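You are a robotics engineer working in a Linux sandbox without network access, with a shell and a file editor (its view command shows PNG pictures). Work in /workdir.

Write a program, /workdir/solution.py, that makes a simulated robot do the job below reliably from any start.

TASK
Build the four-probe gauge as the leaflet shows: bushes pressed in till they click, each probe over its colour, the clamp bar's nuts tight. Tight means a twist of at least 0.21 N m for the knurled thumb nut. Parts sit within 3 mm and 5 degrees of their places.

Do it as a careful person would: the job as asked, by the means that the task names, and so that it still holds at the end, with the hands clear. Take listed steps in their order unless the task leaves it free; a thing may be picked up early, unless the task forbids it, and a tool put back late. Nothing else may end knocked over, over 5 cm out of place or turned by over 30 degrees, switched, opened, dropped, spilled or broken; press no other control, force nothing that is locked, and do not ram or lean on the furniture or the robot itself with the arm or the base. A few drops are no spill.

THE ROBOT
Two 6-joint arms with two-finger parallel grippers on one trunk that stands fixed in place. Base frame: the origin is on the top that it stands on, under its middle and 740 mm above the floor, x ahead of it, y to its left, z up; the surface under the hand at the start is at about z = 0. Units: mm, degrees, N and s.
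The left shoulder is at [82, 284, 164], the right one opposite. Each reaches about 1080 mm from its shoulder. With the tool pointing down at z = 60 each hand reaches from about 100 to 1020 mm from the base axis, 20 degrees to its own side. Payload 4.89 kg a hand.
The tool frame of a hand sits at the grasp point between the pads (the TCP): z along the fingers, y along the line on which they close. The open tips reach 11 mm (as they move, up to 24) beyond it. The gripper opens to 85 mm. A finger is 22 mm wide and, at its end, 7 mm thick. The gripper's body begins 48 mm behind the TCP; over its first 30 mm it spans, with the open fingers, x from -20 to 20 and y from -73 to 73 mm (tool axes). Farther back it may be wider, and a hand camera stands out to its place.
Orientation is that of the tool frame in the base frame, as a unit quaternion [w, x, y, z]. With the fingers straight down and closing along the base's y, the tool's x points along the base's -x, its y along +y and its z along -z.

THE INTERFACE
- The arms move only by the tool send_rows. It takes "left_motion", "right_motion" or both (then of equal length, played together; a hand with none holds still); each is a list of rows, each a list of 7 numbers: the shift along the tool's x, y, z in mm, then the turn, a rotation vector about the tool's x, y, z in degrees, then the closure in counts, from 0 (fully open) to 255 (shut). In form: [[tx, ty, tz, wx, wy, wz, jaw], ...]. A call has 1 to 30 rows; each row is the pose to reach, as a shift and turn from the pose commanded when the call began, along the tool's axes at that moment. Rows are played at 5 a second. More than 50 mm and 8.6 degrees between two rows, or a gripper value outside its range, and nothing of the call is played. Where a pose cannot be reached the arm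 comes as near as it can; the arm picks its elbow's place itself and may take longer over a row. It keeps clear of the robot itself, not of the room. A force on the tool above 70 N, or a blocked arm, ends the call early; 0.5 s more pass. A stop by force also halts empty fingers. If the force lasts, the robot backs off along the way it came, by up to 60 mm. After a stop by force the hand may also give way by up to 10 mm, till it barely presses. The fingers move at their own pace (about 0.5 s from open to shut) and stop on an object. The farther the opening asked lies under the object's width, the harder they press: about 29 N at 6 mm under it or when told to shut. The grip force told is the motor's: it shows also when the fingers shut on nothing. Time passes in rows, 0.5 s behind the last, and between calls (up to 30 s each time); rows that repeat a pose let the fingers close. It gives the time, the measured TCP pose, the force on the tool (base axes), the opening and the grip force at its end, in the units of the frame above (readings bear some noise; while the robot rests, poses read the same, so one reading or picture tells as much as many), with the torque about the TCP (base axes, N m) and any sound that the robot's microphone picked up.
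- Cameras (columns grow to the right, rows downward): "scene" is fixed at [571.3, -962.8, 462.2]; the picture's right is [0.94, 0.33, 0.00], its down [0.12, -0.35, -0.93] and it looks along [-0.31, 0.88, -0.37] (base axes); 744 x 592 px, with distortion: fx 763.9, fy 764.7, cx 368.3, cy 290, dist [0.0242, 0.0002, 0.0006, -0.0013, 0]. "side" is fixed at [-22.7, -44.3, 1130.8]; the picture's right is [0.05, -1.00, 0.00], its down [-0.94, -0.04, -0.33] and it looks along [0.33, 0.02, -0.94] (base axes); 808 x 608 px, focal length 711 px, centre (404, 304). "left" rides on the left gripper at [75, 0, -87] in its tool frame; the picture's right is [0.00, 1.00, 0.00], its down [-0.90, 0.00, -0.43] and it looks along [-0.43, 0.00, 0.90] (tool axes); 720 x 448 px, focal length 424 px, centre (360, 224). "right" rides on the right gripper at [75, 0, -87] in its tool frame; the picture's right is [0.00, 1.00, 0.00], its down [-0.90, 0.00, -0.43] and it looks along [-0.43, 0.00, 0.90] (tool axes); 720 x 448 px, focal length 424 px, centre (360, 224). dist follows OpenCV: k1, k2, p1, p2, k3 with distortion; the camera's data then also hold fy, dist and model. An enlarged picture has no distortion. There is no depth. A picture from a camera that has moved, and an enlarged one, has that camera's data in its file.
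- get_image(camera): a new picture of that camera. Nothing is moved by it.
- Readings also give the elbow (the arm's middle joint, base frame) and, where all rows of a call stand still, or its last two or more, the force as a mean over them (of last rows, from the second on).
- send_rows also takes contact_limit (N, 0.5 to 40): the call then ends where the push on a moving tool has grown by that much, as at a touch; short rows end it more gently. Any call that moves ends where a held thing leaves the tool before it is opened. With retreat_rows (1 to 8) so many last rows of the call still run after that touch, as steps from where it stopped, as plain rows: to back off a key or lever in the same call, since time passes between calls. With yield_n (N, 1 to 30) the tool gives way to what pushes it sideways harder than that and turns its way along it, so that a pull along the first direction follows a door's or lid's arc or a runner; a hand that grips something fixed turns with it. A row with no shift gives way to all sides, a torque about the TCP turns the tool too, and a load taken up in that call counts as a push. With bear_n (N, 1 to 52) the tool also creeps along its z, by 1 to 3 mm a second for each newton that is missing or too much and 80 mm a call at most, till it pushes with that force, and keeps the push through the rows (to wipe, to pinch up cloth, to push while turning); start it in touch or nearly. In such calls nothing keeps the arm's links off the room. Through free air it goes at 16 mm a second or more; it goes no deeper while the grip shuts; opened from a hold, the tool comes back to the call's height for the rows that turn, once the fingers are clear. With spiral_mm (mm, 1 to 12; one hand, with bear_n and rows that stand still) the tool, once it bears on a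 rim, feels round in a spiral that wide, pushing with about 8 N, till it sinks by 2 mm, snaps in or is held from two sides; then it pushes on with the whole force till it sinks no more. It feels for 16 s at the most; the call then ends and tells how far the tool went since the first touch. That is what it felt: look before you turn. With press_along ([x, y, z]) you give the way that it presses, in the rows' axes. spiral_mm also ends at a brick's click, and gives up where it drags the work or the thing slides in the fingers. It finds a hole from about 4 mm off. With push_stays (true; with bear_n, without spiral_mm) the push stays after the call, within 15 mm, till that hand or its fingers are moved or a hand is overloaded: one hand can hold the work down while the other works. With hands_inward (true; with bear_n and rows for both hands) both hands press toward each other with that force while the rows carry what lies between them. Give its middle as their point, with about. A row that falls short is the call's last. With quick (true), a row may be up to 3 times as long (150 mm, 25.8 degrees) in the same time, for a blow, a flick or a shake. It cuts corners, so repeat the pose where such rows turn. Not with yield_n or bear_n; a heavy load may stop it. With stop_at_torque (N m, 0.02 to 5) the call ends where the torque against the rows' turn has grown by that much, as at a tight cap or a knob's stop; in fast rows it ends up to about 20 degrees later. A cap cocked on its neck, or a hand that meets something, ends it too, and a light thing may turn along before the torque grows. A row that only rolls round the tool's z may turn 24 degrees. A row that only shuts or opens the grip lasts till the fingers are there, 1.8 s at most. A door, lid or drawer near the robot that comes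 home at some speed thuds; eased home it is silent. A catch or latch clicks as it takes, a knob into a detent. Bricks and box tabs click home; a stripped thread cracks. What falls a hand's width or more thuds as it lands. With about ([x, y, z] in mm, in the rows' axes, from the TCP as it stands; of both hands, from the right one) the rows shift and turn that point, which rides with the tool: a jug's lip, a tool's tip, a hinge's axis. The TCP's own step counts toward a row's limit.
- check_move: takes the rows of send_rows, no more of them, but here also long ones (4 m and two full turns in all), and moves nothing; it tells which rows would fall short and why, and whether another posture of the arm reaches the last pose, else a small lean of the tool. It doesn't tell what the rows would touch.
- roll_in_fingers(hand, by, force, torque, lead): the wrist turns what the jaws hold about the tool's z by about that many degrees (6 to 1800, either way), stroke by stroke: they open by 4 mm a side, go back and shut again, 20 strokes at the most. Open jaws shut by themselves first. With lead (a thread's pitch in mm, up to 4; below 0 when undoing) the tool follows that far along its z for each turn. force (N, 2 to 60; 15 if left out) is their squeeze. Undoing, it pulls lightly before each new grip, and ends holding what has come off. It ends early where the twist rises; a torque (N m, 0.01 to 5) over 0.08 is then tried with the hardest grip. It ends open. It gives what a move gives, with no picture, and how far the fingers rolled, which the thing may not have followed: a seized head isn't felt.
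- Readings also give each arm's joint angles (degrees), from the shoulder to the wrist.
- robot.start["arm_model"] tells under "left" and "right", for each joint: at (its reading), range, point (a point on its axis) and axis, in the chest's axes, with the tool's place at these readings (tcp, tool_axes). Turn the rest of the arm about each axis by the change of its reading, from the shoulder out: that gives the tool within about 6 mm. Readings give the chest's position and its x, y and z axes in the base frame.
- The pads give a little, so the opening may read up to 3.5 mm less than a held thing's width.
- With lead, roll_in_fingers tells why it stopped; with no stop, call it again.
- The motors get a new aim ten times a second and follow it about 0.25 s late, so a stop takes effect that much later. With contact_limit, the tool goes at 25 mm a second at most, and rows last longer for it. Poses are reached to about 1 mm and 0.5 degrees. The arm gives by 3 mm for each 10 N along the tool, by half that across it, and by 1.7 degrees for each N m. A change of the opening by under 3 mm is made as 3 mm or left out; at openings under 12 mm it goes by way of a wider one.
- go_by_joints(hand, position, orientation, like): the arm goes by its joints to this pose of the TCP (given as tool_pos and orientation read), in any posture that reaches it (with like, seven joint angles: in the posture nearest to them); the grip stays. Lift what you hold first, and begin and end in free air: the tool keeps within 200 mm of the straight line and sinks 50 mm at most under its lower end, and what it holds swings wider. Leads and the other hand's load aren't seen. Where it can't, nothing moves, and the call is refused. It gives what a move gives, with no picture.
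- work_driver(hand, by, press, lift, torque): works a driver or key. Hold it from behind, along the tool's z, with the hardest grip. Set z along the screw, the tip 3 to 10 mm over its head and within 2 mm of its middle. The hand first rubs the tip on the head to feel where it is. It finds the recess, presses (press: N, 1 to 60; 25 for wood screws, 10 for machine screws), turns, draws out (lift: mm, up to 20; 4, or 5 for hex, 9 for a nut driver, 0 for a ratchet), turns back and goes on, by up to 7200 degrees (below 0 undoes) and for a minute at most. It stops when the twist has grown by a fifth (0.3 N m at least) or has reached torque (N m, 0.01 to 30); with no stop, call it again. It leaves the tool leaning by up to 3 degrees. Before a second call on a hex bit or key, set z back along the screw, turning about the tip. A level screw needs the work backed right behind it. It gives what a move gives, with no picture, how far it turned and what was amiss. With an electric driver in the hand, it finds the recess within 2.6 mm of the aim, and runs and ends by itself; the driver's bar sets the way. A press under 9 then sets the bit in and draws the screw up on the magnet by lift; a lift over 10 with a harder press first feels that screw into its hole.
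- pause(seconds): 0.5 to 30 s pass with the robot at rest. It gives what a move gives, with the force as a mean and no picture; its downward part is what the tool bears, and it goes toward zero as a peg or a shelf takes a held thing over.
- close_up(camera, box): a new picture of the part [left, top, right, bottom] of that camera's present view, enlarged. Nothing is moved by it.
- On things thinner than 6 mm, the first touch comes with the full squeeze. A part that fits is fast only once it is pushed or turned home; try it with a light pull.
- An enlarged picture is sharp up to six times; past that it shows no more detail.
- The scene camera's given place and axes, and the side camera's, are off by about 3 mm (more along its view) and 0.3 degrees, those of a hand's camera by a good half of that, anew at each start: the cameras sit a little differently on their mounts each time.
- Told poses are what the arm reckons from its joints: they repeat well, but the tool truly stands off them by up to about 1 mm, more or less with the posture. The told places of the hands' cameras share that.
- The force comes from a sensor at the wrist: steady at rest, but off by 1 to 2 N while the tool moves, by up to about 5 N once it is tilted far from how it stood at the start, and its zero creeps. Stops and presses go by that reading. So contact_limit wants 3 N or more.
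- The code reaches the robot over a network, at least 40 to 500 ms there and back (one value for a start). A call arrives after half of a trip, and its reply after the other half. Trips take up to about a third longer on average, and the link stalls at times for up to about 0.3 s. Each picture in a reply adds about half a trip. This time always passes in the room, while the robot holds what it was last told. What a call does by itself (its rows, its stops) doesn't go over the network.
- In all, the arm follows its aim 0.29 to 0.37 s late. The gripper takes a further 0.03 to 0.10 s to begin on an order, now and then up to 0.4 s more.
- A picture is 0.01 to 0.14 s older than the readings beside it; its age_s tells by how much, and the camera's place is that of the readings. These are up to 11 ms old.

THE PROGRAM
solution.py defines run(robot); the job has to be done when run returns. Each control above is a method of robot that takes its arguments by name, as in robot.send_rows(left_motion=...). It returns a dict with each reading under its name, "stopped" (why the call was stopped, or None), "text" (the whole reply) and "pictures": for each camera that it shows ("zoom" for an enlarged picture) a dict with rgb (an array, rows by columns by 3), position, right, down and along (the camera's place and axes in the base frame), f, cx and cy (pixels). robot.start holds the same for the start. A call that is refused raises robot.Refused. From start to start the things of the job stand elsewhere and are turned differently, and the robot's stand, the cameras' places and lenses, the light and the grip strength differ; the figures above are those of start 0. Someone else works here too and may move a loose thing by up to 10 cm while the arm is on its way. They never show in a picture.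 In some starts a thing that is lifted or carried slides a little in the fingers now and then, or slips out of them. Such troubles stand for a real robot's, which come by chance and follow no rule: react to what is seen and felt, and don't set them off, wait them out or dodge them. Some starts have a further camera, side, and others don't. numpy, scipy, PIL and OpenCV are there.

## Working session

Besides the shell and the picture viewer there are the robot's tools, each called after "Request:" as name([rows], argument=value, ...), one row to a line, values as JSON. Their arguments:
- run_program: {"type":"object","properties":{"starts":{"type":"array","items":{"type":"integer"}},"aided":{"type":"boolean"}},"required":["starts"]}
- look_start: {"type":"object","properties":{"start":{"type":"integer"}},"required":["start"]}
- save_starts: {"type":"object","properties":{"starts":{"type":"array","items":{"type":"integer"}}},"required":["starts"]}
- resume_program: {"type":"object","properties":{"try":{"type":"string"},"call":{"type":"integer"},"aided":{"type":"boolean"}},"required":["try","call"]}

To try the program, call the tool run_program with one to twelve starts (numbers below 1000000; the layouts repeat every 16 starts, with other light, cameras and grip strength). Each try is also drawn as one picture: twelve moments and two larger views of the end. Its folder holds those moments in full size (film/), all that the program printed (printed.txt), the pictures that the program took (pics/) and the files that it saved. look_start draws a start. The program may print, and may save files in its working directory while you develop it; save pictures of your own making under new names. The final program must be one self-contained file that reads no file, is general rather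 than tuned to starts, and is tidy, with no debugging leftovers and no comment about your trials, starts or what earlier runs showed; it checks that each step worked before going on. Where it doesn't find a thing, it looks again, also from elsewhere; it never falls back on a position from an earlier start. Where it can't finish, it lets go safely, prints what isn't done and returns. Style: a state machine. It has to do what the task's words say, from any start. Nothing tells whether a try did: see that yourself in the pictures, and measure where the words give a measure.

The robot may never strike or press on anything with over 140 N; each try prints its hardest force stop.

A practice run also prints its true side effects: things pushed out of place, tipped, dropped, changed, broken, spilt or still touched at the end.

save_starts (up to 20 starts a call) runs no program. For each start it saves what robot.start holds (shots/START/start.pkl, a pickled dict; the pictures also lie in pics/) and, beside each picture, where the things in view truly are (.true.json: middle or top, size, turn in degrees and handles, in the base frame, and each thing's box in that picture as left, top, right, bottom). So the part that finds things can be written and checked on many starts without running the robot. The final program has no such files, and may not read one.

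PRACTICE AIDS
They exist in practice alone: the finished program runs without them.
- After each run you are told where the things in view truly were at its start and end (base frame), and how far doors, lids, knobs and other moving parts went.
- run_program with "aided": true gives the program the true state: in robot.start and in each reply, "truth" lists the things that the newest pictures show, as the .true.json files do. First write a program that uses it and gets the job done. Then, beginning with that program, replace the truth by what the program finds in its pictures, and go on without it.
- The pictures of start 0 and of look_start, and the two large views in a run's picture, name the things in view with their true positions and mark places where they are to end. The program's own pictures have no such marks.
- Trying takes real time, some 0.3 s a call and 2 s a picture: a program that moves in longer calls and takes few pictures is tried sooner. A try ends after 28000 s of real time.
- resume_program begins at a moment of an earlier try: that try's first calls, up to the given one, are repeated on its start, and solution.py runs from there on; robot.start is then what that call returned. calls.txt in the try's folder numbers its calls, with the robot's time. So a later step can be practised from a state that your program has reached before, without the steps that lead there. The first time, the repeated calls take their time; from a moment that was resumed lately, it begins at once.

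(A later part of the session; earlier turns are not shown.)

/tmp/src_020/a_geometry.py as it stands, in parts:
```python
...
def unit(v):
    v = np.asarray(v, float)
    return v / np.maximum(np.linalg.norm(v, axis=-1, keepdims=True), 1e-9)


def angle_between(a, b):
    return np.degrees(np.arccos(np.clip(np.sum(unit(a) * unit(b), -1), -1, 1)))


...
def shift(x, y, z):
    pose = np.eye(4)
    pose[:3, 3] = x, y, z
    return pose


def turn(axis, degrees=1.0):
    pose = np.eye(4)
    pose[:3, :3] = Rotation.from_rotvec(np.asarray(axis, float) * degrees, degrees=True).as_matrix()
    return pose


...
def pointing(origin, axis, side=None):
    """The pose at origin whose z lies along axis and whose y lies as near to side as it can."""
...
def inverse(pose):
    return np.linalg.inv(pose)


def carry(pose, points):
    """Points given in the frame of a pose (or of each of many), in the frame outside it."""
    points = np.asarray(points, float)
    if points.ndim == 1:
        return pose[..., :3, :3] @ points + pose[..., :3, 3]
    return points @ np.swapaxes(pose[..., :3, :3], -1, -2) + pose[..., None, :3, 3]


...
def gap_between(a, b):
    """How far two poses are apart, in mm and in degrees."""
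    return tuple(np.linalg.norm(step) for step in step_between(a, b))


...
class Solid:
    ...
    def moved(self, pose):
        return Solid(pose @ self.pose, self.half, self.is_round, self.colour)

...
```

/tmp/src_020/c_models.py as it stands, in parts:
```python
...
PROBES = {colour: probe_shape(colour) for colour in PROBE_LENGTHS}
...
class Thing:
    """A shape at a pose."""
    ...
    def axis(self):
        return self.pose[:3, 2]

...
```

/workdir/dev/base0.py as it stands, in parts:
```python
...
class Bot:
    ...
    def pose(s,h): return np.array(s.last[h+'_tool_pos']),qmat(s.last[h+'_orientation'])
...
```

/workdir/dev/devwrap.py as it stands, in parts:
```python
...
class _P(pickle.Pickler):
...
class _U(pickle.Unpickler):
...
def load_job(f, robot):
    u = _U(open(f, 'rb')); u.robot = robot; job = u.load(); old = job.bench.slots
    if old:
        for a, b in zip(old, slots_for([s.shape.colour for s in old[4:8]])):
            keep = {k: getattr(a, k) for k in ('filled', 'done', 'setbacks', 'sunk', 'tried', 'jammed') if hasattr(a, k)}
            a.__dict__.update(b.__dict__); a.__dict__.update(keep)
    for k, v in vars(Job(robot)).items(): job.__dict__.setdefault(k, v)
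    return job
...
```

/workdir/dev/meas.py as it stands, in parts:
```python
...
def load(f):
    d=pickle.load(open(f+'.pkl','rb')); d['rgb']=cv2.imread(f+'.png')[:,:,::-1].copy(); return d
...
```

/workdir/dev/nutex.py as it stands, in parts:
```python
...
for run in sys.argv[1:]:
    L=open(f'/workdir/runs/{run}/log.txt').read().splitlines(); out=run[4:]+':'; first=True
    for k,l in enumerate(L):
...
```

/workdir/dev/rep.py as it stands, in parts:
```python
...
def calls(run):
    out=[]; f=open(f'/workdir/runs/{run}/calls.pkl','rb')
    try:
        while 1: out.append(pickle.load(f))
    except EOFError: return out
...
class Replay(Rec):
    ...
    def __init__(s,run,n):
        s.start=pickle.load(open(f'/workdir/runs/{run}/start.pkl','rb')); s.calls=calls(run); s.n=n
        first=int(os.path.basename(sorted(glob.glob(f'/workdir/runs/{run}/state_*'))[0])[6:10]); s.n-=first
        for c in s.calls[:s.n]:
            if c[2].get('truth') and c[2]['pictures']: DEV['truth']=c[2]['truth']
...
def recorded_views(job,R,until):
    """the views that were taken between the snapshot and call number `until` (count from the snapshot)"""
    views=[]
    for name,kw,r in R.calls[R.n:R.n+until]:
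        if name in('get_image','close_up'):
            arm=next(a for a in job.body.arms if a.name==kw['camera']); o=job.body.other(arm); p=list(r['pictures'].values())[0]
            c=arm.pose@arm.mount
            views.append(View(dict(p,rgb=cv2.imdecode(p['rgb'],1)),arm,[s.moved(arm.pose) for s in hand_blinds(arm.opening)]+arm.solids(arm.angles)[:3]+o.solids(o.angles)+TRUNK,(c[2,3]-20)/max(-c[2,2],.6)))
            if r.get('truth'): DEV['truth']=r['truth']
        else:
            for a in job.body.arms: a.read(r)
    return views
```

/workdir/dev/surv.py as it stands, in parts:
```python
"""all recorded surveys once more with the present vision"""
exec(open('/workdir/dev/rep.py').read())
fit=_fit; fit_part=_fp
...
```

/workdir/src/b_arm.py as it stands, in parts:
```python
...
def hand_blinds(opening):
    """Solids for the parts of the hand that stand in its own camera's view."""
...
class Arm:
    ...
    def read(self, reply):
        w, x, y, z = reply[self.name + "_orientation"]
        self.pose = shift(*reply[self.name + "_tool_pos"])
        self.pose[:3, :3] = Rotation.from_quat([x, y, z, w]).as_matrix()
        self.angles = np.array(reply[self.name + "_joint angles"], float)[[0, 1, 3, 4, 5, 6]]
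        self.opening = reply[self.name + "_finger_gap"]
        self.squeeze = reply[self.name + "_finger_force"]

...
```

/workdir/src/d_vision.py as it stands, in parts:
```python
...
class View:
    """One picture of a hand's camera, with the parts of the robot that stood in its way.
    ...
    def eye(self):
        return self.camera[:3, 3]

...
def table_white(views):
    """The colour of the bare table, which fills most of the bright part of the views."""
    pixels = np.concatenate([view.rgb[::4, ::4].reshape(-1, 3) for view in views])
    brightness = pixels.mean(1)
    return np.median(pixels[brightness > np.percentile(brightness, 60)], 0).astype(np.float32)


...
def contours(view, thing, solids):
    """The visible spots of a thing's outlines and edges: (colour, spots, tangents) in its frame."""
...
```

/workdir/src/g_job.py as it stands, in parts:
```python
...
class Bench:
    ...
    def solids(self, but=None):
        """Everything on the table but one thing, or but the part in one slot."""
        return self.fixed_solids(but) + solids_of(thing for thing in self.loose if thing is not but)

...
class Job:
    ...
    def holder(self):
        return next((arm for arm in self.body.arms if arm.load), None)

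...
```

View /workdir/v/a.png

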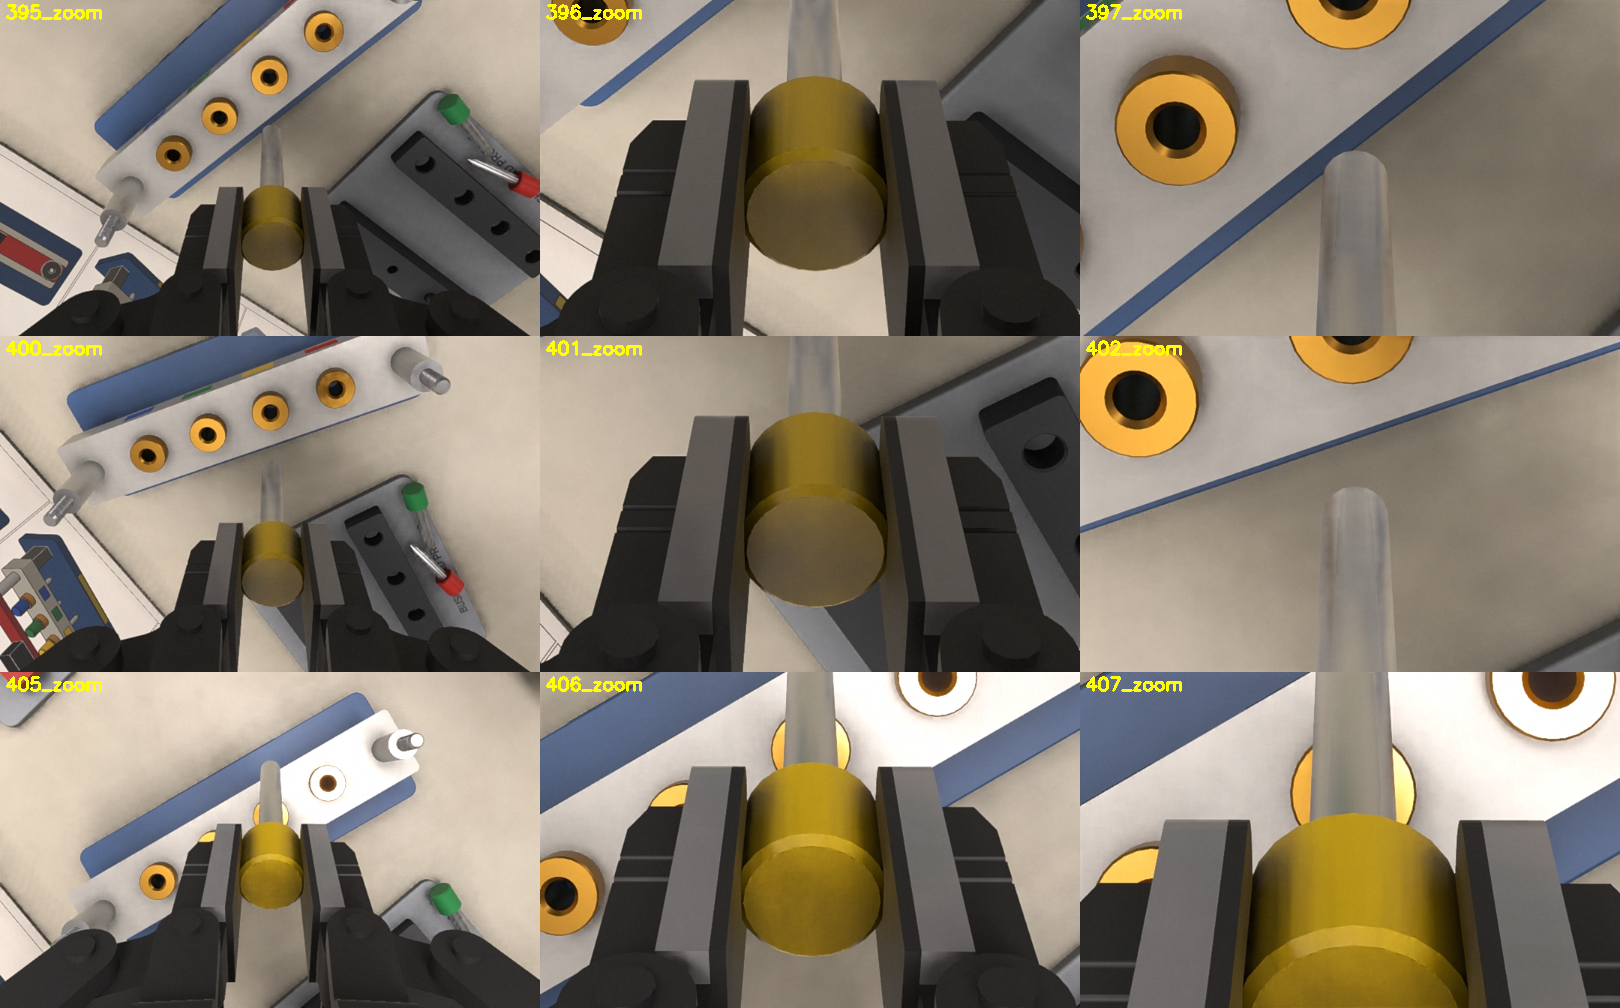

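```bash
cd /workdir && grep -h " load " runs/01[5-9]*/log.txt runs/02*/log.txt | grep -E "\[[0-9.-]+, [0-9.-]+, [0-9.-]+" | cut -c1-260 | head -30; echo; grep -h " load " runs/01[5-9]*/log.txt runs/02*/log.txt | grep probe | sed -E 's/.*lean [0-9.]+ \[([0-9.]+).*/\1/' | sort -n | awk '{a[NR]=$1} END{print NR; for(i=1;i<=NR;i+=int(NR/25)) printf "%s ",a[i]; print ""; for(i=1;i<=15;i++) printf "%s ",a[i]}'
```

```text
[ 406   743s]       load [-1.62  0.23 20.67] axis [-0.95 -0.01 -0.31] lean 72.2 [0.8, 0.8, 0.81, 0.8, 0.79, 0.69, 0.49, 0.56, 0.77, 0.71, 0.79, 0.81, 0.81] green probe [242.6  -1.9 217.6] tilt 10 (err [0.1 1.1 0.9] true tilt 1)
[ 464   872s]       load [ 0.01 -0.24 41.24] axis [-0.01 -0.   -1.  ] lean 0.5 [0.71, 0.76, 0.89, 0.17, 0.59, 0.7, 0.17] clamp bar [263.2  -3.1 153.8] tilt 1 (err [ 0.2  0.6 -1.2] true tilt 1)
[ 357   658s]       load [-0.91  0.26 17.61] axis [-0.02 -0.   -1.  ] lean 1.2 [0.48, 0.5, 0.35, 0.34, 0.48, 0.49, 0.32, 0.44, 0.3, 0.35, 0.42, 0.35, 0.32] blue probe [333.8 -46.8 155.8] tilt 0 (err [ 0.6  0.3 -1.2] true tilt 1)
[ 518   998s]       load [ 0.46 -0.08 38.18] axis [-0.02 -0.   -1.  ] lean 1.1 [0.88, 0.87, 0.86, 0.74, 0.07, 0.19, 0.88] clamp bar [275.9 -29.6 155.3] tilt 1 (err [-0.1 -0.3  0.3] true tilt 0)
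[ 521  1002s]       load [ 0.44 -0.11 38.13] axis [-0.01 -0.   -1.  ] lean 0.7 [0.85, 0.84, 0.87, 0.87, 0.07, 0.13, 0.87] clamp bar [276.  -29.7 144.5] tilt 1 (err [0.9 0.2 0.5] true tilt 1)
[ 183   752s]       load [ 8.38 -0.35 22.23] axis [ 0.35 -0.   -0.94] lean 20.7 [0.81, 0.81, 0.83, 0.83, 0.84, 0.82, 0.72, 0.83, 0.83, 0.82, 0.75, 0.76, 0.7] bush [330.7 -65.2 179.4] tilt 5 (err [ 0.  -0.2 -0.6] true tilt 6)
[ 186   761s]       load [ 7.96 -0.36 22.72] axis [ 0.38 -0.   -0.92] lean 22.6 [0.83, 0.83, 0.85, 0.84, 0.62, 0.83, 0.75, 0.83, 0.81, 0.85, 0.85, 0.79, 0.52] bush [331.2 -65.  101.7] tilt 2 (err [ 0.4 -0.  -1.3] true tilt 1)
[ 122   725s]       load [-6.79  0.14 17.33] axis [-0.23 -0.   -0.97] lean 13.2 [0.79, 0.79, 0.77, 0.07, 0.81, 0.11, 0.09, 0.79, 0.81, 0.81, 0.81, 0.22, 0.21] bush [295.8 -72.  179.7] tilt 2 (err [-0.3  0.8  0.7] true tilt 1)
[ 125   732s]       load [-6.46  0.12 17.46] axis [-0.29 -0.   -0.96] lean 16.7 [0.84, 0.82, 0.8, 0.14, 0.8, 0.17, 0.14, 0.65, 0.82, 0.82, 0.82, 0.82, 0.31] bush [297.2 -69.8 177.9] tilt 4 (err [ 0.5  0.6 -0.1] true tilt 4)
[ 128   739s]       load [-6.8   0.11 17.79] axis [-0.3  -0.   -0.95] lean 17.5 [0.8, 0.84, 0.8, 0.1, 0.8, 0.16, 0.12, 0.67, 0.8, 0.82, 0.84, 0.84, 0.27] bush [296.5 -70.2 179. ] tilt 1 (err [-0.4 -0.2 -0. ] true tilt 1)
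[ 282  1198s]       load [ 0.62  0.14 17.64] axis [-0.01  0.   -1.  ] lean 0.3 [0.47, 0.43, 0.24, 0.49, 0.21, 0.49, 0.36, 0.11, 0.4, 0.41, 0.47, 0.3, 0.25] yellow probe [257.2 -78.9 229.2] tilt 0 (err [-0.8  0.   1.2] true tilt 0)
[ 287  1207s]       load [ 1.72  0.19 16.98] axis [ 0.15  0.01 -0.99] lean 8.6 [0.45, 0.45, 0.31, 0.51, 0.52, 0.51, 0.47, 0.18, 0.49, 0.55, 0.44, 0.38, 0.3] yellow probe [257.2 -80.1 229.3] tilt 9 (err [0.  3.6 1.7] true tilt 0)
[ 292  1216s]       load [-0.18  0.18 19.34] axis [-0.01  0.   -1.  ] lean 0.5 [0.68, 0.7, 0.5, 0.81, 0.65, 0.8, 0.8, 0.71, 0.65, 0.51, 0.82, 0.7, 0.47] yellow probe [257.1 -77.6 160. ] tilt 9 (err [-0.6  0.6 -0.7] true tilt 8)
[ 450  1702s]       load [-0.41 -0.   40.52] axis [ 0.01 -0.   -1.  ] lean 0.7 [0.66, 0.88, 0.87, 0.54, 0.14, 0.16, 0.64] clamp bar [277.3 -75.1 153.3] tilt 1 (err [ 0.4 -0.3 -0.7] true tilt 0)
[ 286  1008s]       load [ 1.79  0.37 23.43] axis [-0.01  0.01 -1.  ] lean 0.9 [0.48, 0.7, 0.51, 0.82, 0.52, 0.77, 0.85, 0.16, 0.22, 0.5, 0.8, 0.55, 0.43] yellow probe [335.  -51.1 155.9] tilt 1 (err [1.6 0.7 2.9] true tilt 1)
[ 443  1511s]       load [ 0.12 -0.12 40.35] axis [ 0. -0. -1.] lean 0.3 [0.53, 0.89, 0.87, 0.16, 0.13, 0.81, 0.07] clamp bar [314.2 -46.2 154. ] tilt 0 (err [ 0.1 -0.3  1. ] true tilt 0)
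[ 342  1285s]       load [-5.95  0.16 19.17] axis [ 0.53 -0.01 -0.85] lean 31.9 [0.37, 0.25, 0.35, 0.46, 0.45, 0.45, 0.24, 0.35, 0.52, 0.54, 0.53, 0.53, 0.37] bush [ 266.5 -111.4  176.4] tilt 10 (err [-2.8  0.9 -3.5] true tilt 2)
[ 346  1293s]       load [-4.39  0.33 17.8 ] axis [ 0.29 -0.01 -0.96] lean 16.6 [0.47, 0.55, 0.21, 0.41, 0.55, 0.44, 0.47, 0.49, 0.5, 0.44, 0.51, 0.51, 0.54] bush [ 268.4 -111.8  180.9] tilt 15 (err [ 0.4 -0.4 -0.9] true tilt 12)
[ 458  1607s]       load [-0.33  0.11 22.41] axis [-0.05  0.   -1.  ] lean 3.0 [0.37, 0.44, 0.34, 0.53, 0.27, 0.55, 0.58, 0.5, 0.45, 0.46, 0.43, 0.2, 0.16] nut [448.3 -18.6 162.1] tilt 1 (err [0.3 0.4 0.1] true tilt 0)
[ 505  2341s]       load [-0.85 -0.03 19.82] axis [-0.08  0.   -1.  ] lean 4.6 [0.59, 0.62, 0.59, 0.09, 0.57, 0.5, 0.14, 0.54, 0.51, 0.51, 0.6, 0.64, 0.64] nut [178.8   3.  168. ] tilt 7 (err [ 0.7 -0.2 -4. ] true tilt 177)
[ 498  1977s]       load [ 0.27  0.1  38.29] axis [ 0.01 -0.   -1.  ] lean 0.5 [0.85, 0.83, 0.83, 0.53, 0.16, 0.16, 0.78] clamp bar [ 283.1 -141.4  156.1] tilt 1 (err [ 0.1 -0.6  0.1] true tilt 0)
[ 501  1985s]       load [ 0.22  0.14 38.47] axis [ 0.01 -0.   -1.  ] lean 0.6 [0.81, 0.85, 0.83, 0.13, 0.14, 0.14, 0.76] clamp bar [ 283.1 -142.2  143.7] tilt 0 (err [ 0.2 -0.2 -0.3] true tilt 0)

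288
0.45 0.57 0.6 0.64 0.67 0.68 0.7 0.71 0.72 0.73 0.75 0.76 0.77 0.78 0.79 0.79 0.8 0.81 0.82 0.83 0.84 0.85 0.86 0.87 0.88 0.89 0.93 
0.45 0.47 0.48 0.48 0.5 0.51 0.51 0.53 0.56 0.56 0.56 0.57 0.57 0.57 0.57 
```

```bash
cd /workdir && export OMP_NUM_THREADS=1 OPENBLAS_NUM_THREADS=1; cat > dev/loadset.py <<'E'
"""collects every in-hand measurement of the dev runs into /tmp/loads/*.pkl"""
exec(open('/workdir/dev/rep.py').read())
import re
os.makedirs('/tmp/loads',exist_ok=True)
def log(*a): pass
for run in sorted(os.listdir('/workdir/runs')):
    if not ('015'<=run[:3]<='022' or run[:3]>='025') or not os.path.exists(f'/workdir/runs/{run}/log.txt'): continue
    if glob.glob(f'/tmp/loads/{run}_*'): continue
    snaps=sorted(glob.glob(f'/workdir/runs/{run}/state_*'))
    if not snaps: continue
    first=int(os.path.basename(snaps[0])[6:10]); C=calls(run); start=pickle.load(open(f'/workdir/runs/{run}/start.pkl','rb'))
    lines={int(l[1:5]):l for l in open(f'/workdir/runs/{run}/log.txt') if '  load [' in l}
    for f,g in zip(snaps,snaps[1:]):
        if 'insert' not in f: continue
        a,b=int(os.path.basename(f)[6:10]),int(os.path.basename(g)[6:10])
        class R0: pass
        R=R0(); R.start=start
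        try: job=load_job(f,R)
        except Exception as e: print(f,repr(e)); continue
        arm=job.holder(); items=[]
        for k in range(a,b):
            name,kw,r=C[k-first]
            if name not in('get_image','close_up'): arm.read(r)
            if k+1 in lines:
                n={'probe':3}.get(arm.load.shape.kind,1)
                at,ax=[np.array(x.split(),float) for x in re.search(r'load \[(.*?)\] axis \[(.*?)\]',lines[k+1]).groups()]
                items.append(dict(call=k+1,pose=arm.pose,opening=arm.opening,pics=[list(C[j-first][2]['pictures'].values())[0] for j in range(k+1-n,k+1)],at=at,axis=ax,line=lines[k+1]))
        if items:
            job.views=[]
            with open(f'/tmp/loads/{run}_{a:04d}_{arm.load.shape.kind}.pkl','wb') as o: _P(o).dump((job.body,job.bench,job.grip,items))
    print(run,flush=True)
E
time python3 dev/loadset.py | tr '\n' ' '; ls /tmp/loads | sed 's/.*_//' | sort | uniq -c; du -sh /tmp/loads
```

```text
015_start1 015_start5 015_start6 015_start7 016_start10 016_start11 016_start8 016_start9 017_start11 018_start11 019_start11 020_start0 020_start12 020_start13 020_start14 020_start15 020_start2 020_start3 020_start4 021_start4 022_start0 022_start33 022_start39 022_start4 022_start40 022_start41 022_start42 022_start47      24 bar.pkl
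     96 bush.pkl
     45 nut.pkl
     91 probe.pkl
1.7G	/tmp/loads
real	0m6.357s
user	0m3.035s
sys	0m2.514s
```

```bash
cd /workdir && export OMP_NUM_THREADS=1 OPENBLAS_NUM_THREADS=1; cat > dev/loadlib.py <<'E'
exec(open('/workdir/dev/rep.py').read())
import json
def log(*a): pass
fit=_fit
def items_of(f):
    u=_U(open(f,'rb')); u.robot=None; body,bench,grip,items=u.load(); arm=next(a for a in body.arms if a.load); shape=arm.load.shape
    at=np.median([i['at'] for i in items],0); ax=unit(np.median([i['axis'] for i in items],0))
    for i in items:
        blinds=[s.moved(i['pose']) for s in hand_blinds(i['opening'])]; arm.pose=i['pose']
        views=[View(dict(p,rgb=cv2.imdecode(p['rgb'],1)),arm,blinds,130) for p in i['pics']]
        steady=np.linalg.norm(i['at']-at)<1.3 and angle_between(i['axis'],ax)<2.5
        yield SimpleNamespace(name=f"{os.path.basename(f)[:-4]}@{i['call']}",views=views,pose=i['pose'],ref=Thing(shape,i['pose']@pointing(at,ax,Y)),own=Thing(shape,i['pose']@pointing(i['at'],i['axis'],Y)),taken=grip.load.moved(i['pose']),steady=steady,solids=bench.solids(),shape=shape)
def pics109():
    P='/workdir/runs/024_start109/pics/'
    def pic(n):
        j=json.load(open(P+n+'.json')); j['rgb']=cv2.imread(P+n+'.png')[...,::-1].copy(); return j
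    def cam(j):
        c=shift(*j['position']); c[:3,:3]=Rotation.from_matrix(np.column_stack([j[k] for k in('right','down','along')])).as_matrix(); return c
    mount=shift(75,0,-87); mount[:3,:3]=np.column_stack([(0,1,0),(-0.9004,0,-0.435),(-0.435,0,0.9004)])
    arm=SimpleNamespace(mount=mount,pose=np.eye(4),white=None)
    arm.white=table_white([View(pic(f'{n:03d}_left'),arm,[],300) for n in(23,25,28,30,33,35)])
    names=sorted(os.path.basename(f)[:-4] for f in glob.glob(P+'*.png')); names=[n for n in names if 394<=int(n[:3])<=624]
    for k,n in enumerate(names):
        if 'left' in n and all('zoom' in m for m in names[k+1:k+4]) and len(names[k+1:k+4])==3:
            arm.pose=cam(pic(n))@inverse(mount); blinds=[s.moved(arm.pose) for s in hand_blinds(17.7)]
            ref=Thing(PROBES['yellow'],arm.pose@pointing((0,0,17),-Z,Y))
            yield SimpleNamespace(name='109@'+n,views=[View(pic(m),arm,blinds,130) for m in names[k+1:k+4]],pose=arm.pose,ref=ref,taken=ref,own=ref,steady=True,solids=[],shape=ref.shape)
def err(t,ref):
    d=carry(t.pose,t.shape.tip*Z)-carry(ref.pose,t.shape.tip*Z); al=d@ref.axis
    return np.linalg.norm(d-al*ref.axis),al,angle_between(t.axis,ref.axis)
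DOUBT=np.array([0.6,0.3,0.6,0.4,2,0])
SLIDES=[shift(x,0,z) for x,z in((0,0),(4,0),(-4,0),(0,4),(0,-4),(0,-8))]+[turn(Y,t) for t in(-24,-16,-8,8,16,24)]
def old(taken,views,solids):
    shape=taken.shape; seen=Thing(shape,taken.pose); agreement=fit(seen,views,solids,DOUBT,(2.5,1.2,0.8),0.01)
    if agreement<0.5 or np.any(np.greater(gap_between(taken.pose,seen.pose),(1.5,4))):
        for slide in SLIDES:
            slid=Thing(shape,taken.pose@slide); score=fit(slid,views,solids,3*DOUBT,(3,1.5,0.8),0.01)-0.012*np.linalg.norm(slid.at-taken.at)
            if score>max(agreement,0.35): agreement,seen=score,slid
    return seen if agreement>0.3 else taken
def shown(thing,views,solids): return sum(len(spots) for view in views for _,spots,_ in contours(view,thing,solids))
E
cat > /tmp/t.py <<'E'
exec(open('/workdir/dev/loadlib.py').read())
for k,it in enumerate(pics109()):
    if k>3: break
    print(it.name); t0=time.time()
    for slide,d in [(np.eye(4),DOUBT)]+[(s,3*DOUBT) for s in SLIDES]:
        t=Thing(it.shape,it.ref.pose@slide); a=fit(t,it.views,[],d,(3,1.5,0.8),0.01); n=shown(t,it.views,[]); L=t.moved(inverse(it.pose))
        print(f'   {a:.2f} n {n} ev {(a-.15)*(n+8):.0f}',L.at.round(1),f'{np.degrees(np.arctan2(L.axis[0],-L.axis[2])):.1f}')
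    print(time.time()-t0)
E
python3 /tmp/t.py
```

```text
109@394_left
   0.72 n 152 ev 91 [-0.   1.2 17. ] -0.7
   0.71 n 150 ev 89 [ 0.1  1.3 16.8] -0.7
   0.69 n 150 ev 86 [-0.1  1.3 17.1] -0.8
   0.65 n 160 ev 83 [-0.2  1.3 17.2] -3.2
   0.72 n 150 ev 90 [ 0.4  1.3 16.4] -0.6
   0.62 n 161 ev 79 [-0.8  1.3 17.9] -3.5
   0.59 n 162 ev 75 [-2.6  1.3 21.2] -4.0
   0.24 n 56 ev 6 [ 0.2 -0.5 15.7] 22.9
   0.45 n 117 ev 38 [ 3.3  1.2 13. ] 12.5
   0.66 n 143 ev 76 [ 1.2  1.3 15.5] 3.3
   0.55 n 164 ev 69 [-0.7  1.4 17.8] -5.4
   0.39 n 194 ev 49 [-1.1  1.7 17.9] -17.4
   0.35 n 197 ev 42 [-1.1  1.6 17.7] -23.0
0.4750206470489502
109@399_left
   0.53 n 150 ev 60 [-0.   1.2 17. ] -0.7
   0.53 n 150 ev 60 [ 0.1  1.3 16.9] -0.7
   0.49 n 144 ev 52 [ 0.4  1.3 16.7] 2.7
   0.52 n 150 ev 58 [ 0.4  1.4 16.4] -0.6
   0.48 n 143 ev 50 [ 1.3  1.4 15.2] 2.5
   0.52 n 151 ev 59 [-0.7  1.3 18.2] -0.9
   0.46 n 156 ev 51 [-2.1  1.3 20.7] -1.2
   0.42 n 54 ev 17 [ 2.   0.9 18. ] 25.3
   0.27 n 93 ev 12 [ 1.   0.7 17. ] 15.1
   0.50 n 137 ev 50 [ 1.3  1.3 15.5] 5.3
   0.44 n 166 ev 51 [-1.1  1.4 18.2] -7.3
   0.30 n 190 ev 29 [-1.1  1.6 17.9] -16.4
   0.30 n 196 ev 30 [-0.9  1.5 17.3] -22.7
0.36499619483947754
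109@404_left
   0.84 n 159 ev 115 [ 0.1  1.2 16.9] -0.7
   0.85 n 159 ev 116 [ 0.3  1.3 16.7] -0.6
   0.83 n 159 ev 114 [ 0.1  1.2 16.9] -0.7
   0.84 n 159 ev 116 [ 0.4  1.3 16.4] -0.5
   0.83 n 159 ev 114 [ 0.5  1.3 16.3] -0.5
   0.84 n 159 ev 116 [ 0.   1.3 17. ] -0.7
   0.83 n 159 ev 114 [-0.2  1.2 17.4] -0.8
   0.62 n 80 ev 41 [ 2.4  1.1 17.8] 25.4
   0.56 n 149 ev 65 [ 3.3  1.1 12.9] 10.5
   0.83 n 159 ev 114 [ 0.3  1.3 16.6] -0.6
   0.73 n 164 ev 100 [-1.2  1.4 18.5] -8.6
   0.72 n 164 ev 98 [-1.3  1.3 18.6] -8.7
   0.53 n 170 ev 67 [-1.4  1.5 18.5] -12.7
0.39987874031066895
109@409_left
   0.81 n 161 ev 112 [ 0.2  1.1 16.8] -0.6
   0.84 n 159 ev 115 [ 0.3  1.2 16.6] -0.6
   0.82 n 159 ev 111 [ 0.2  1.2 16.8] -0.7
   0.69 n 164 ev 92 [-1.2  1.5 18.4] -10.7
   0.82 n 159 ev 112 [ 0.6  1.2 16.2] -0.5
   0.83 n 159 ev 114 [ 0.1  1.2 16.9] -0.7
   0.65 n 142 ev 75 [ 1.5  1.  22. ] 2.4
   0.73 n 80 ev 51 [ 2.8  1.1 17.1] 25.4
   0.79 n 156 ev 105 [ 1.5  1.1 15.1] 3.3
   0.83 n 159 ev 113 [ 0.3  1.2 16.6] -0.6
   0.69 n 170 ev 95 [-1.6  1.4 18.8] -11.1
   0.68 n 163 ev 91 [-0.4  1.3 17.4] -3.6
   0.58 n 172 ev 77 [-1.3  1.6 18.4] -15.6
0.4078373908996582
```

```bash
cd /workdir && export OMP_NUM_THREADS=1 OPENBLAS_NUM_THREADS=1; cat > dev/loadeval.py <<'E'
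exec(open('/workdir/dev/loadlib.py').read())
kind=sys.argv[1]; rng=np.random.default_rng(1); out=[]
def cands(taken,views,solids):
    res=[]
    for slide,d,re in [(np.eye(4),DOUBT,(2.5,1.2,0.8))]+[(s,3*DOUBT,(3,1.5,0.8)) for s in SLIDES]:
        t=Thing(taken.shape,taken.pose@slide); a=fit(t,views,solids,d,re,0.01); res.append((a,shown(t,views,solids),gap_between(t.pose,taken.pose),t))
    return res
def gen():
    if kind=='probe': yield from itertools.islice(pics109(),0,None,4)
    for f in sorted(glob.glob(f'/tmp/loads/*_{kind}.pkl')): yield from items_of(f)
for it in gen():
    if not it.steady: continue
    if it.name.startswith('109'): it.ref=it.taken=it.ref.moved(it.pose@shift(0,1.2,0)@inverse(it.pose))
    prior=Thing(it.shape,it.ref.pose@shift(rng.uniform(-3,3),0,rng.uniform(-1,6))@turn(Y,rng.uniform(-20,20)))
    row=dict(name=it.name,lean=angle_between(it.ref.axis,-it.pose[:3,2]))
    for key,p,v in(('still',it.taken,it.views),('slid',prior,it.views[:2])):
        row[key]=[(a,n,g,err(t,it.ref)) for a,n,g,t in cands(p,v,it.solids)]; row[key+'0']=err(p,it.ref)
    out.append(row)
pickle.dump(out,open(f'/tmp/le_{kind}.pkl','wb')); print(kind,len(out))
E
(timeout 560 python3 dev/loadeval.py probe &  (timeout 560 python3 dev/loadeval.py bush; timeout 300 python3 dev/loadeval.py nut) ; wait)
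```

```text
Traceback (most recent call last):
  File "/workdir/dev/loadeval.py", line 11, in <module>
    for it in gen():
              ~~~^^
  File "/workdir/dev/loadeval.py", line 10, in gen
    for f in sorted(glob.glob(f'/tmp/loads/*_{kind}.pkl')): yield from items_of(f)
                                                            ^^^^^^^^^^^^^^^^^^^^^^
  File "<string>", line 6, in items_of
AttributeError: Can't get attribute 'R0' on <module '__main__' from '/workdir/dev/loadeval.py'>
Traceback (most recent call last):
  File "/workdir/dev/loadeval.py", line 11, in <module>
    for it in gen():
              ~~~^^
  File "/workdir/dev/loadeval.py", line 10, in gen
    for f in sorted(glob.glob(f'/tmp/loads/*_{kind}.pkl')): yield from items_of(f)
                                                            ^^^^^^^^^^^^^^^^^^^^^^
  File "<string>", line 6, in items_of
AttributeError: Can't get attribute 'R0' on <module '__main__' from '/workdir/dev/loadeval.py'>
Traceback (most recent call last):
  File "/workdir/dev/loadeval.py", line 11, in <module>
    for it in gen():
              ~~~^^
  File "/workdir/dev/loadeval.py", line 10, in gen
    for f in sorted(glob.glob(f'/tmp/loads/*_{kind}.pkl')): yield from items_of(f)
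                                                            ^^^^^^^^^^^^^^^^^^^^^^
  File "<string>", line 6, in items_of
AttributeError: Can't get attribute 'R0' on <module '__main__' from '/workdir/dev/loadeval.py'>
```

```bash
cd /workdir && export OMP_NUM_THREADS=1 OPENBLAS_NUM_THREADS=1; echo 'class R0: pass' >> dev/loadlib.py
(timeout 560 python3 dev/loadeval.py probe &  (timeout 400 python3 dev/loadeval.py bush; timeout 150 python3 dev/loadeval.py nut) ; wait)
cat > dev/loadsel.py <<'E'
import pickle,numpy as np,sys
def old(c):
    a,n,g,e=c[0]
    if a<0.5 or g[0]>1.5 or g[1]>4:
        for a2,n2,g2,e2 in c[1:]:
            s=a2-0.012*g2[0]
            if s>max(a,0.35): a,e=s,e2
    return e if a>0.3 else None
def make(base,bonus,pen,trig):
    def f(c):
        a,n,g,e=c[0]; best=((a-base)*(n+8)*bonus,a,e)
        if a<trig or g[0]>1.5 or g[1]>4:
            for a2,n2,g2,e2 in c[1:]:
                s=(a2-base-pen*g2[0])*(n2+8)
                if s>best[0] and a2>0.35: best=(s,a2,e2)
        return best[2] if best[1]>0.3 else None
    return f
M={'old':old}
for base in(0.15,0.3):
  for bonus in(1,1.15):
    for trig in(0.5,0.7,2): M[f'b{base} x{bonus} t{trig}']=make(base,bonus,0.008,trig)
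for kind in sys.argv[1:]:
    R=pickle.load(open(f'/tmp/le_{kind}.pkl','rb')); print(kind,len(R))
    for name,f in M.items():
        s=f'{name:18s}'
        for key in('still','slid'):
            E=np.array([f(r[key]) or r[key+'0'] for r in R]); s+=f' | {key} lat p50 {np.median(E[:,0]):.2f} p90 {np.percentile(E[:,0],90):.2f} >1.5: {(E[:,0]>1.5).sum():3d} >3: {(E[:,0]>3).sum():3d} >7: {(E[:,0]>7).sum():3d} tilt>5: {(E[:,2]>5).sum():3d}'
        print(s)
E
python3 dev/loadsel.py probe bush nut
```

```text
bush 324
nut 101
probe 291
probe 291
old                | still lat p50 0.28 p90 0.54 >1.5:   2 >3:   0 >7:   0 tilt>5:   0 | slid lat p50 0.57 p90 7.02 >1.5:  96 >3:  60 >7:  30 tilt>5:  43
b0.15 x1 t0.5      | still lat p50 0.28 p90 0.54 >1.5:   3 >3:   1 >7:   1 tilt>5:   1 | slid lat p50 0.57 p90 7.47 >1.5:  98 >3:  66 >7:  36 tilt>5:  49
b0.15 x1 t0.7      | still lat p50 0.29 p90 0.56 >1.5:   5 >3:   1 >7:   1 tilt>5:   1 | slid lat p50 0.45 p90 3.80 >1.5:  66 >3:  37 >7:  23 tilt>5:  27
b0.15 x1 t2        | still lat p50 0.31 p90 0.73 >1.5:   9 >3:   3 >7:   3 tilt>5:   5 | slid lat p50 0.44 p90 3.01 >1.5:  57 >3:  30 >7:  17 tilt>5:  21
b0.15 x1.15 t0.5   | still lat p50 0.28 p90 0.54 >1.5:   3 >3:   1 >7:   0 tilt>5:   0 | slid lat p50 0.65 p90 7.57 >1.5: 113 >3:  81 >7:  41 tilt>5:  60
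b0.15 x1.15 t0.7   | still lat p50 0.28 p90 0.54 >1.5:   3 >3:   1 >7:   0 tilt>5:   0 | slid lat p50 0.51 p90 6.85 >1.5:  85 >3:  56 >7:  27 tilt>5:  40
b0.15 x1.15 t2     | still lat p50 0.28 p90 0.58 >1.5:   4 >3:   1 >7:   0 tilt>5:   0 | slid lat p50 0.49 p90 5.48 >1.5:  80 >3:  51 >7:  21 tilt>5:  35
b0.3 x1 t0.5       | still lat p50 0.28 p90 0.54 >1.5:   3 >3:   1 >7:   0 tilt>5:   0 | slid lat p50 0.55 p90 7.08 >1.5:  93 >3:  60 >7:  32 tilt>5:  44
b0.3 x1 t0.7       | still lat p50 0.29 p90 0.56 >1.5:   5 >3:   1 >7:   0 tilt>5:   0 | slid lat p50 0.45 p90 3.27 >1.5:  61 >3:  31 >7:  19 tilt>5:  22
b0.3 x1 t2         | still lat p50 0.31 p90 0.69 >1.5:   7 >3:   1 >7:   0 tilt>5:   2 | slid lat p50 0.42 p90 2.46 >1.5:  52 >3:  24 >7:  13 tilt>5:  16
b0.3 x1.15 t0.5    | still lat p50 0.28 p90 0.54 >1.5:   3 >3:   1 >7:   0 tilt>5:   0 | slid lat p50 0.62 p90 7.55 >1.5: 108 >3:  74 >7:  38 tilt>5:  54
b0.3 x1.15 t0.7    | still lat p50 0.28 p90 0.54 >1.5:   3 >3:   1 >7:   0 tilt>5:   0 | slid lat p50 0.49 p90 5.48 >1.5:  79 >3:  49 >7:  24 tilt>5:  34
b0.3 x1.15 t2      | still lat p50 0.28 p90 0.56 >1.5:   4 >3:   1 >7:   0 tilt>5:   0 | slid lat p50 0.46 p90 4.13 >1.5:  71 >3:  42 >7:  18 tilt>5:  28
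bush 324
old                | still lat p50 0.08 p90 0.18 >1.5:   0 >3:   0 >7:   0 tilt>5:   0 | slid lat p50 0.44 p90 1.61 >1.5:  36 >3:  16 >7:   1 tilt>5:  29
b0.15 x1 t0.5      | still lat p50 0.08 p90 0.18 >1.5:   0 >3:   0 >7:   0 tilt>5:   0 | slid lat p50 0.41 p90 1.85 >1.5:  38 >3:  18 >7:   2 tilt>5:  33
b0.15 x1 t0.7      | still lat p50 0.09 p90 0.36 >1.5:   3 >3:   2 >7:   1 tilt>5:   4 | slid lat p50 0.39 p90 1.16 >1.5:  25 >3:  12 >7:   3 tilt>5:  25
b0.15 x1 t2        | still lat p50 0.18 p90 0.55 >1.5:   9 >3:   8 >7:   2 tilt>5:  13 | slid lat p50 0.38 p90 1.09 >1.5:  24 >3:  12 >7:   4 tilt>5:  25
b0.15 x1.15 t0.5   | still lat p50 0.08 p90 0.18 >1.5:   0 >3:   0 >7:   0 tilt>5:   0 | slid lat p50 0.45 p90 1.85 >1.5:  38 >3:  18 >7:   2 tilt>5:  33
b0.15 x1.15 t0.7   | still lat p50 0.08 p90 0.21 >1.5:   3 >3:   2 >7:   1 tilt>5:   4 | slid lat p50 0.42 p90 1.23 >1.5:  25 >3:  13 >7:   3 tilt>5:  25
b0.15 x1.15 t2     | still lat p50 0.09 p90 0.21 >1.5:   5 >3:   4 >7:   1 tilt>5:   6 | slid lat p50 0.42 p90 1.20 >1.5:  24 >3:  13 >7:   4 tilt>5:  25
b0.3 x1 t0.5       | still lat p50 0.08 p90 0.18 >1.5:   0 >3:   0 >7:   0 tilt>5:   0 | slid lat p50 0.41 p90 1.73 >1.5:  37 >3:  18 >7:   2 tilt>5:  32
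b0.3 x1 t0.7       | still lat p50 0.09 p90 0.37 >1.5:   2 >3:   2 >7:   1 tilt>5:   3 | slid lat p50 0.39 p90 1.12 >1.5:  23 >3:  12 >7:   3 tilt>5:  22
b0.3 x1 t2         | still lat p50 0.18 p90 0.54 >1.5:   7 >3:   7 >7:   2 tilt>5:   9 | slid lat p50 0.39 p90 1.04 >1.5:  22 >3:  12 >7:   4 tilt>5:  22
b0.3 x1.15 t0.5    | still lat p50 0.08 p90 0.18 >1.5:   0 >3:   0 >7:   0 tilt>5:   0 | slid lat p50 0.45 p90 1.61 >1.5:  37 >3:  17 >7:   2 tilt>5:  31
b0.3 x1.15 t0.7    | still lat p50 0.09 p90 0.24 >1.5:   2 >3:   2 >7:   1 tilt>5:   3 | slid lat p50 0.43 p90 1.18 >1.5:  23 >3:  11 >7:   3 tilt>5:  22
b0.3 x1.15 t2      | still lat p50 0.09 p90 0.29 >1.5:   4 >3:   4 >7:   1 tilt>5:   5 | slid lat p50 0.42 p90 1.16 >1.5:  22 >3:  11 >7:   4 tilt>5:  22
nut 101
old                | still lat p50 0.04 p90 0.12 >1.5:   0 >3:   0 >7:   0 tilt>5:   0 | slid lat p50 0.48 p90 1.21 >1.5:   4 >3:   0 >7:   0 tilt>5:   2
b0.15 x1 t0.5      | still lat p50 0.04 p90 0.12 >1.5:   0 >3:   0 >7:   0 tilt>5:   0 | slid lat p50 0.49 p90 1.20 >1.5:   4 >3:   0 >7:   0 tilt>5:   2
b0.15 x1 t0.7      | still lat p50 0.05 p90 0.55 >1.5:   1 >3:   0 >7:   0 tilt>5:   0 | slid lat p50 0.49 p90 1.10 >1.5:   2 >3:   0 >7:   0 tilt>5:   1
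b0.15 x1 t2        | still lat p50 0.26 p90 0.89 >1.5:   1 >3:   0 >7:   0 tilt>5:   0 | slid lat p50 0.48 p90 1.10 >1.5:   2 >3:   0 >7:   0 tilt>5:   1
b0.15 x1.15 t0.5   | still lat p50 0.04 p90 0.12 >1.5:   0 >3:   0 >7:   0 tilt>5:   0 | slid lat p50 0.53 p90 1.58 >1.5:  11 >3:   1 >7:   0 tilt>5:   2
b0.15 x1.15 t0.7   | still lat p50 0.04 p90 0.14 >1.5:   0 >3:   0 >7:   0 tilt>5:   0 | slid lat p50 0.54 p90 1.35 >1.5:  10 >3:   1 >7:   0 tilt>5:   1
b0.15 x1.15 t2     | still lat p50 0.04 p90 0.14 >1.5:   0 >3:   0 >7:   0 tilt>5:   0 | slid lat p50 0.54 p90 1.35 >1.5:  10 >3:   1 >7:   0 tilt>5:   1
b0.3 x1 t0.5       | still lat p50 0.04 p90 0.12 >1.5:   0 >3:   0 >7:   0 tilt>5:   0 | slid lat p50 0.49 p90 1.20 >1.5:   4 >3:   0 >7:   0 tilt>5:   2
b0.3 x1 t0.7       | still lat p50 0.05 p90 0.55 >1.5:   1 >3:   0 >7:   0 tilt>5:   0 | slid lat p50 0.49 p90 1.10 >1.5:   2 >3:   0 >7:   0 tilt>5:   1
b0.3 x1 t2         | still lat p50 0.29 p90 0.89 >1.5:   1 >3:   0 >7:   0 tilt>5:   0 | slid lat p50 0.47 p90 1.10 >1.5:   2 >3:   0 >7:   0 tilt>5:   1
b0.3 x1.15 t0.5    | still lat p50 0.04 p90 0.12 >1.5:   0 >3:   0 >7:   0 tilt>5:   0 | slid lat p50 0.52 p90 1.58 >1.5:  11 >3:   1 >7:   0 tilt>5:   2
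b0.3 x1.15 t0.7    | still lat p50 0.04 p90 0.14 >1.5:   0 >3:   0 >7:   0 tilt>5:   0 | slid lat p50 0.52 p90 1.35 >1.5:  10 >3:   1 >7:   0 tilt>5:   1
b0.3 x1.15 t2      | still lat p50 0.05 p90 0.41 >1.5:   0 >3:   0 >7:   0 tilt>5:   0 | slid lat p50 0.52 p90 1.35 >1.5:  10 >3:   1 >7:   0 tilt>5:   1
```

```bash
cd /workdir && export OMP_NUM_THREADS=1 OPENBLAS_NUM_THREADS=1; cat > /tmp/t.py <<'E'
exec(open('/workdir/dev/loadsel.py').read().split("M={'old'")[0])
f=make(0.3,1,0.008,2)
for kind,key,th in(('probe','slid',5),('probe','still',1.5),('bush','still',3)):
    R=pickle.load(open(f'/tmp/le_{kind}.pkl','rb')); print(kind,key)
    for r in R:
        e=f(r[key]) or r[key+'0']
        if e[0]>th:
            c=r[key]; good=min(c,key=lambda x:x[3][0]); ch=next((x for x in c if x[3] is e),c[0])
            print(' ',r['name'],f"lean {r['lean']:.0f} prior {np.round(r[key+'0'],1)} chosen a {ch[0]:.2f} n {ch[1]} e {np.round(e,1)} | best a {good[0]:.2f} n {good[1]} e {np.round(good[3],1)}")
E
python3 /tmp/t.py
```

```text
probe slid
  015_start6_0221_probe@241 lean 1 prior [15.5  2.  10.5] chosen a 0.70 n 108 e [ 8.1 -1.1  7.9] | best a 0.70 n 97 e [2.7 1.  2.8]
  016_start11_0227_probe@247 lean 1 prior [5.8 5.1 6.9] chosen a 0.72 n 106 e [ 7.6 -0.6  7. ] | best a 0.41 n 116 e [0.1 6.2 2.5]
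  020_start13_0356_probe@366 lean 64 prior [11.1  2.4  8. ] chosen a 0.79 n 159 e [8.3 0.8 3.7] | best a 0.55 n 135 e [0.8 4.8 1.4]
  020_start14_0272_probe@282 lean 0 prior [23.8  9.3 18.5] chosen a 0.47 n 85 e [8.4 3.5 8.6] | best a 0.43 n 92 e [2.5 3.  0.8]
  020_start14_0378_probe@388 lean 35 prior [19.6  8.  18. ] chosen a 0.69 n 113 e [ 8.  -1.3  4.4] | best a 0.43 n 127 e [3.6 5.3 1.8]
  020_start15_0256_probe@276 lean 1 prior [15.1  6.2 11.2] chosen a 0.47 n 84 e [7.6 1.2 7.3] | best a 0.27 n 103 e [2.3 5.8 0.3]
  020_start2_0261_probe@271 lean 1 prior [10.6  6.8 10.5] chosen a 0.73 n 103 e [ 7.5 -1.3  8. ] | best a 0.72 n 93 e [0.5 0.2 0.4]
  020_start4_0421_probe@441 lean 1 prior [7.1 6.  8.6] chosen a 0.66 n 103 e [ 7.1 -1.6  7.8] | best a 0.43 n 108 e [1.9 6.2 0.6]
  020_start4_0464_probe@474 lean 64 prior [11.8  3.5 11. ] chosen a 0.71 n 149 e [9.5 2.2 8.3] | best a 0.67 n 121 e [ 0.3 -0.1  0.9]
  022_start0_0363_probe@374 lean 35 prior [10.6  5.7 13.2] chosen a 0.66 n 122 e [7.3 1.  5.3] | best a 0.51 n 123 e [0.5 2.9 0.8]
  022_start0_0450_probe@457 lean 63 prior [5.1 1.8 7.6] chosen a 0.80 n 145 e [6.5 1.4 5.6] | best a 0.78 n 117 e [ 0.2 -0.   1.5]
  022_start33_0270_probe@291 lean 1 prior [12.6  0.3 11.5] chosen a 0.50 n 97 e [ 7.1 -1.1  7.5] | best a 0.48 n 89 e [ 0.3 -0.3  0.2]
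  022_start39_0206_probe@227 lean 1 prior [21.5  9.2 19.1] chosen a 0.71 n 102 e [ 7.1 -0.6  6.6] | best a 0.56 n 108 e [1.5 3.5 2. ]
  022_start42_0355_probe@366 lean 66 prior [16.4  2.6 17.8] chosen a 0.75 n 155 e [5.3 0.6 7.3] | best a 0.74 n 129 e [ 0.4 -0.8  1. ]
  022_start4_0344_probe@355 lean 35 prior [7.8 4.3 9.4] chosen a 0.80 n 117 e [5.7 0.9 3.4] | best a 0.79 n 114 e [1.5 1.3 1.3]
  022_start4_0386_probe@397 lean 64 prior [5.8 4.1 6.4] chosen a 0.70 n 150 e [6.6 1.3 6.1] | best a 0.67 n 124 e [0.4 2.3 2.2]
  022_start4_0386_probe@402 lean 64 prior [9.7 5.5 7.8] chosen a 0.68 n 151 e [8.4 1.6 5.4] | best a 0.49 n 137 e [0.4 9.1 1.1]
probe still
  015_start5_0363_probe@368 lean 55 prior [ 1.6 -0.2  1.6] chosen a 0.81 n 186 e [ 1.7 -0.7  2.6] | best a 0.74 n 156 e [0.2 0.1 1.2]
  016_start10_0401_probe@406 lean 72 prior [10.   0.3  9.5] chosen a 0.80 n 172 e [ 4.  -0.4  4.7] | best a 0.81 n 170 e [0.3 0.  0.3]
  016_start8_0334_probe@339 lean 1 prior [ 0.9 -0.4  1. ] chosen a 0.69 n 136 e [1.9 0.3 1.6] | best a 0.68 n 136 e [0.2 1.  0.5]
  020_start13_0356_probe@361 lean 64 prior [2.1 0.2 1.6] chosen a 0.83 n 190 e [ 2.  -0.7  2.6] | best a 0.82 n 192 e [0.5 0.3 3.5]
  022_start42_0355_probe@361 lean 66 prior [4.1 0.3 3.3] chosen a 0.88 n 196 e [ 3.  -0.8  5. ] | best a 0.88 n 170 e [ 0.1 -0.   0.1]
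  022_start4_0386_probe@392 lean 64 prior [0.5 0.6 0.7] chosen a 0.79 n 157 e [2.5 0.7 2.2] | best a 0.78 n 157 e [0.5 0.1 1.1]
  022_start4_0386_probe@402 lean 64 prior [0.5 0.6 0.7] chosen a 0.68 n 177 e [1.7 0.  3.2] | best a 0.71 n 157 e [0.4 0.2 1.2]
bush still
  015_start1_0188_bush@191 lean 36 prior [ 0.4 -0.2  0.4] chosen a 0.80 n 37 e [ 6.1 -2.7 18.1] | best a 0.78 n 29 e [ 0.  -0.   0.1]
  015_start6_0081_bush@84 lean 36 prior [0.3 0.  0.3] chosen a 0.79 n 35 e [ 5.9 -2.9 17.6] | best a 0.76 n 28 e [ 0. -0.  0.]
  015_start6_0081_bush@87 lean 36 prior [0.3 0.  0.3] chosen a 0.79 n 35 e [ 5.9 -2.9 17.6] | best a 0.78 n 28 e [ 0. -0.  0.]
  015_start6_0081_bush@90 lean 36 prior [0.3 0.  0.3] chosen a 0.77 n 35 e [ 8.  -1.9 22.4] | best a 0.78 n 29 e [0.  0.  0.1]
  015_start6_0081_bush@93 lean 36 prior [0.3 0.  0.3] chosen a 0.78 n 36 e [ 5.9 -2.9 17.8] | best a 0.78 n 29 e [0.  0.1 0. ]
  020_start4_0300_bush@303 lean 44 prior [0.4 0.2 1.3] chosen a 0.78 n 31 e [ 6.3 -0.9 15. ] | best a 0.53 n 30 e [ 0.1 -0.1  0.2]
  020_start4_0300_bush@306 lean 44 prior [0.4 0.2 1.3] chosen a 0.79 n 32 e [ 7.1  0.6 17.4] | best a 0.58 n 30 e [ 0.1 -0.   0.1]
```

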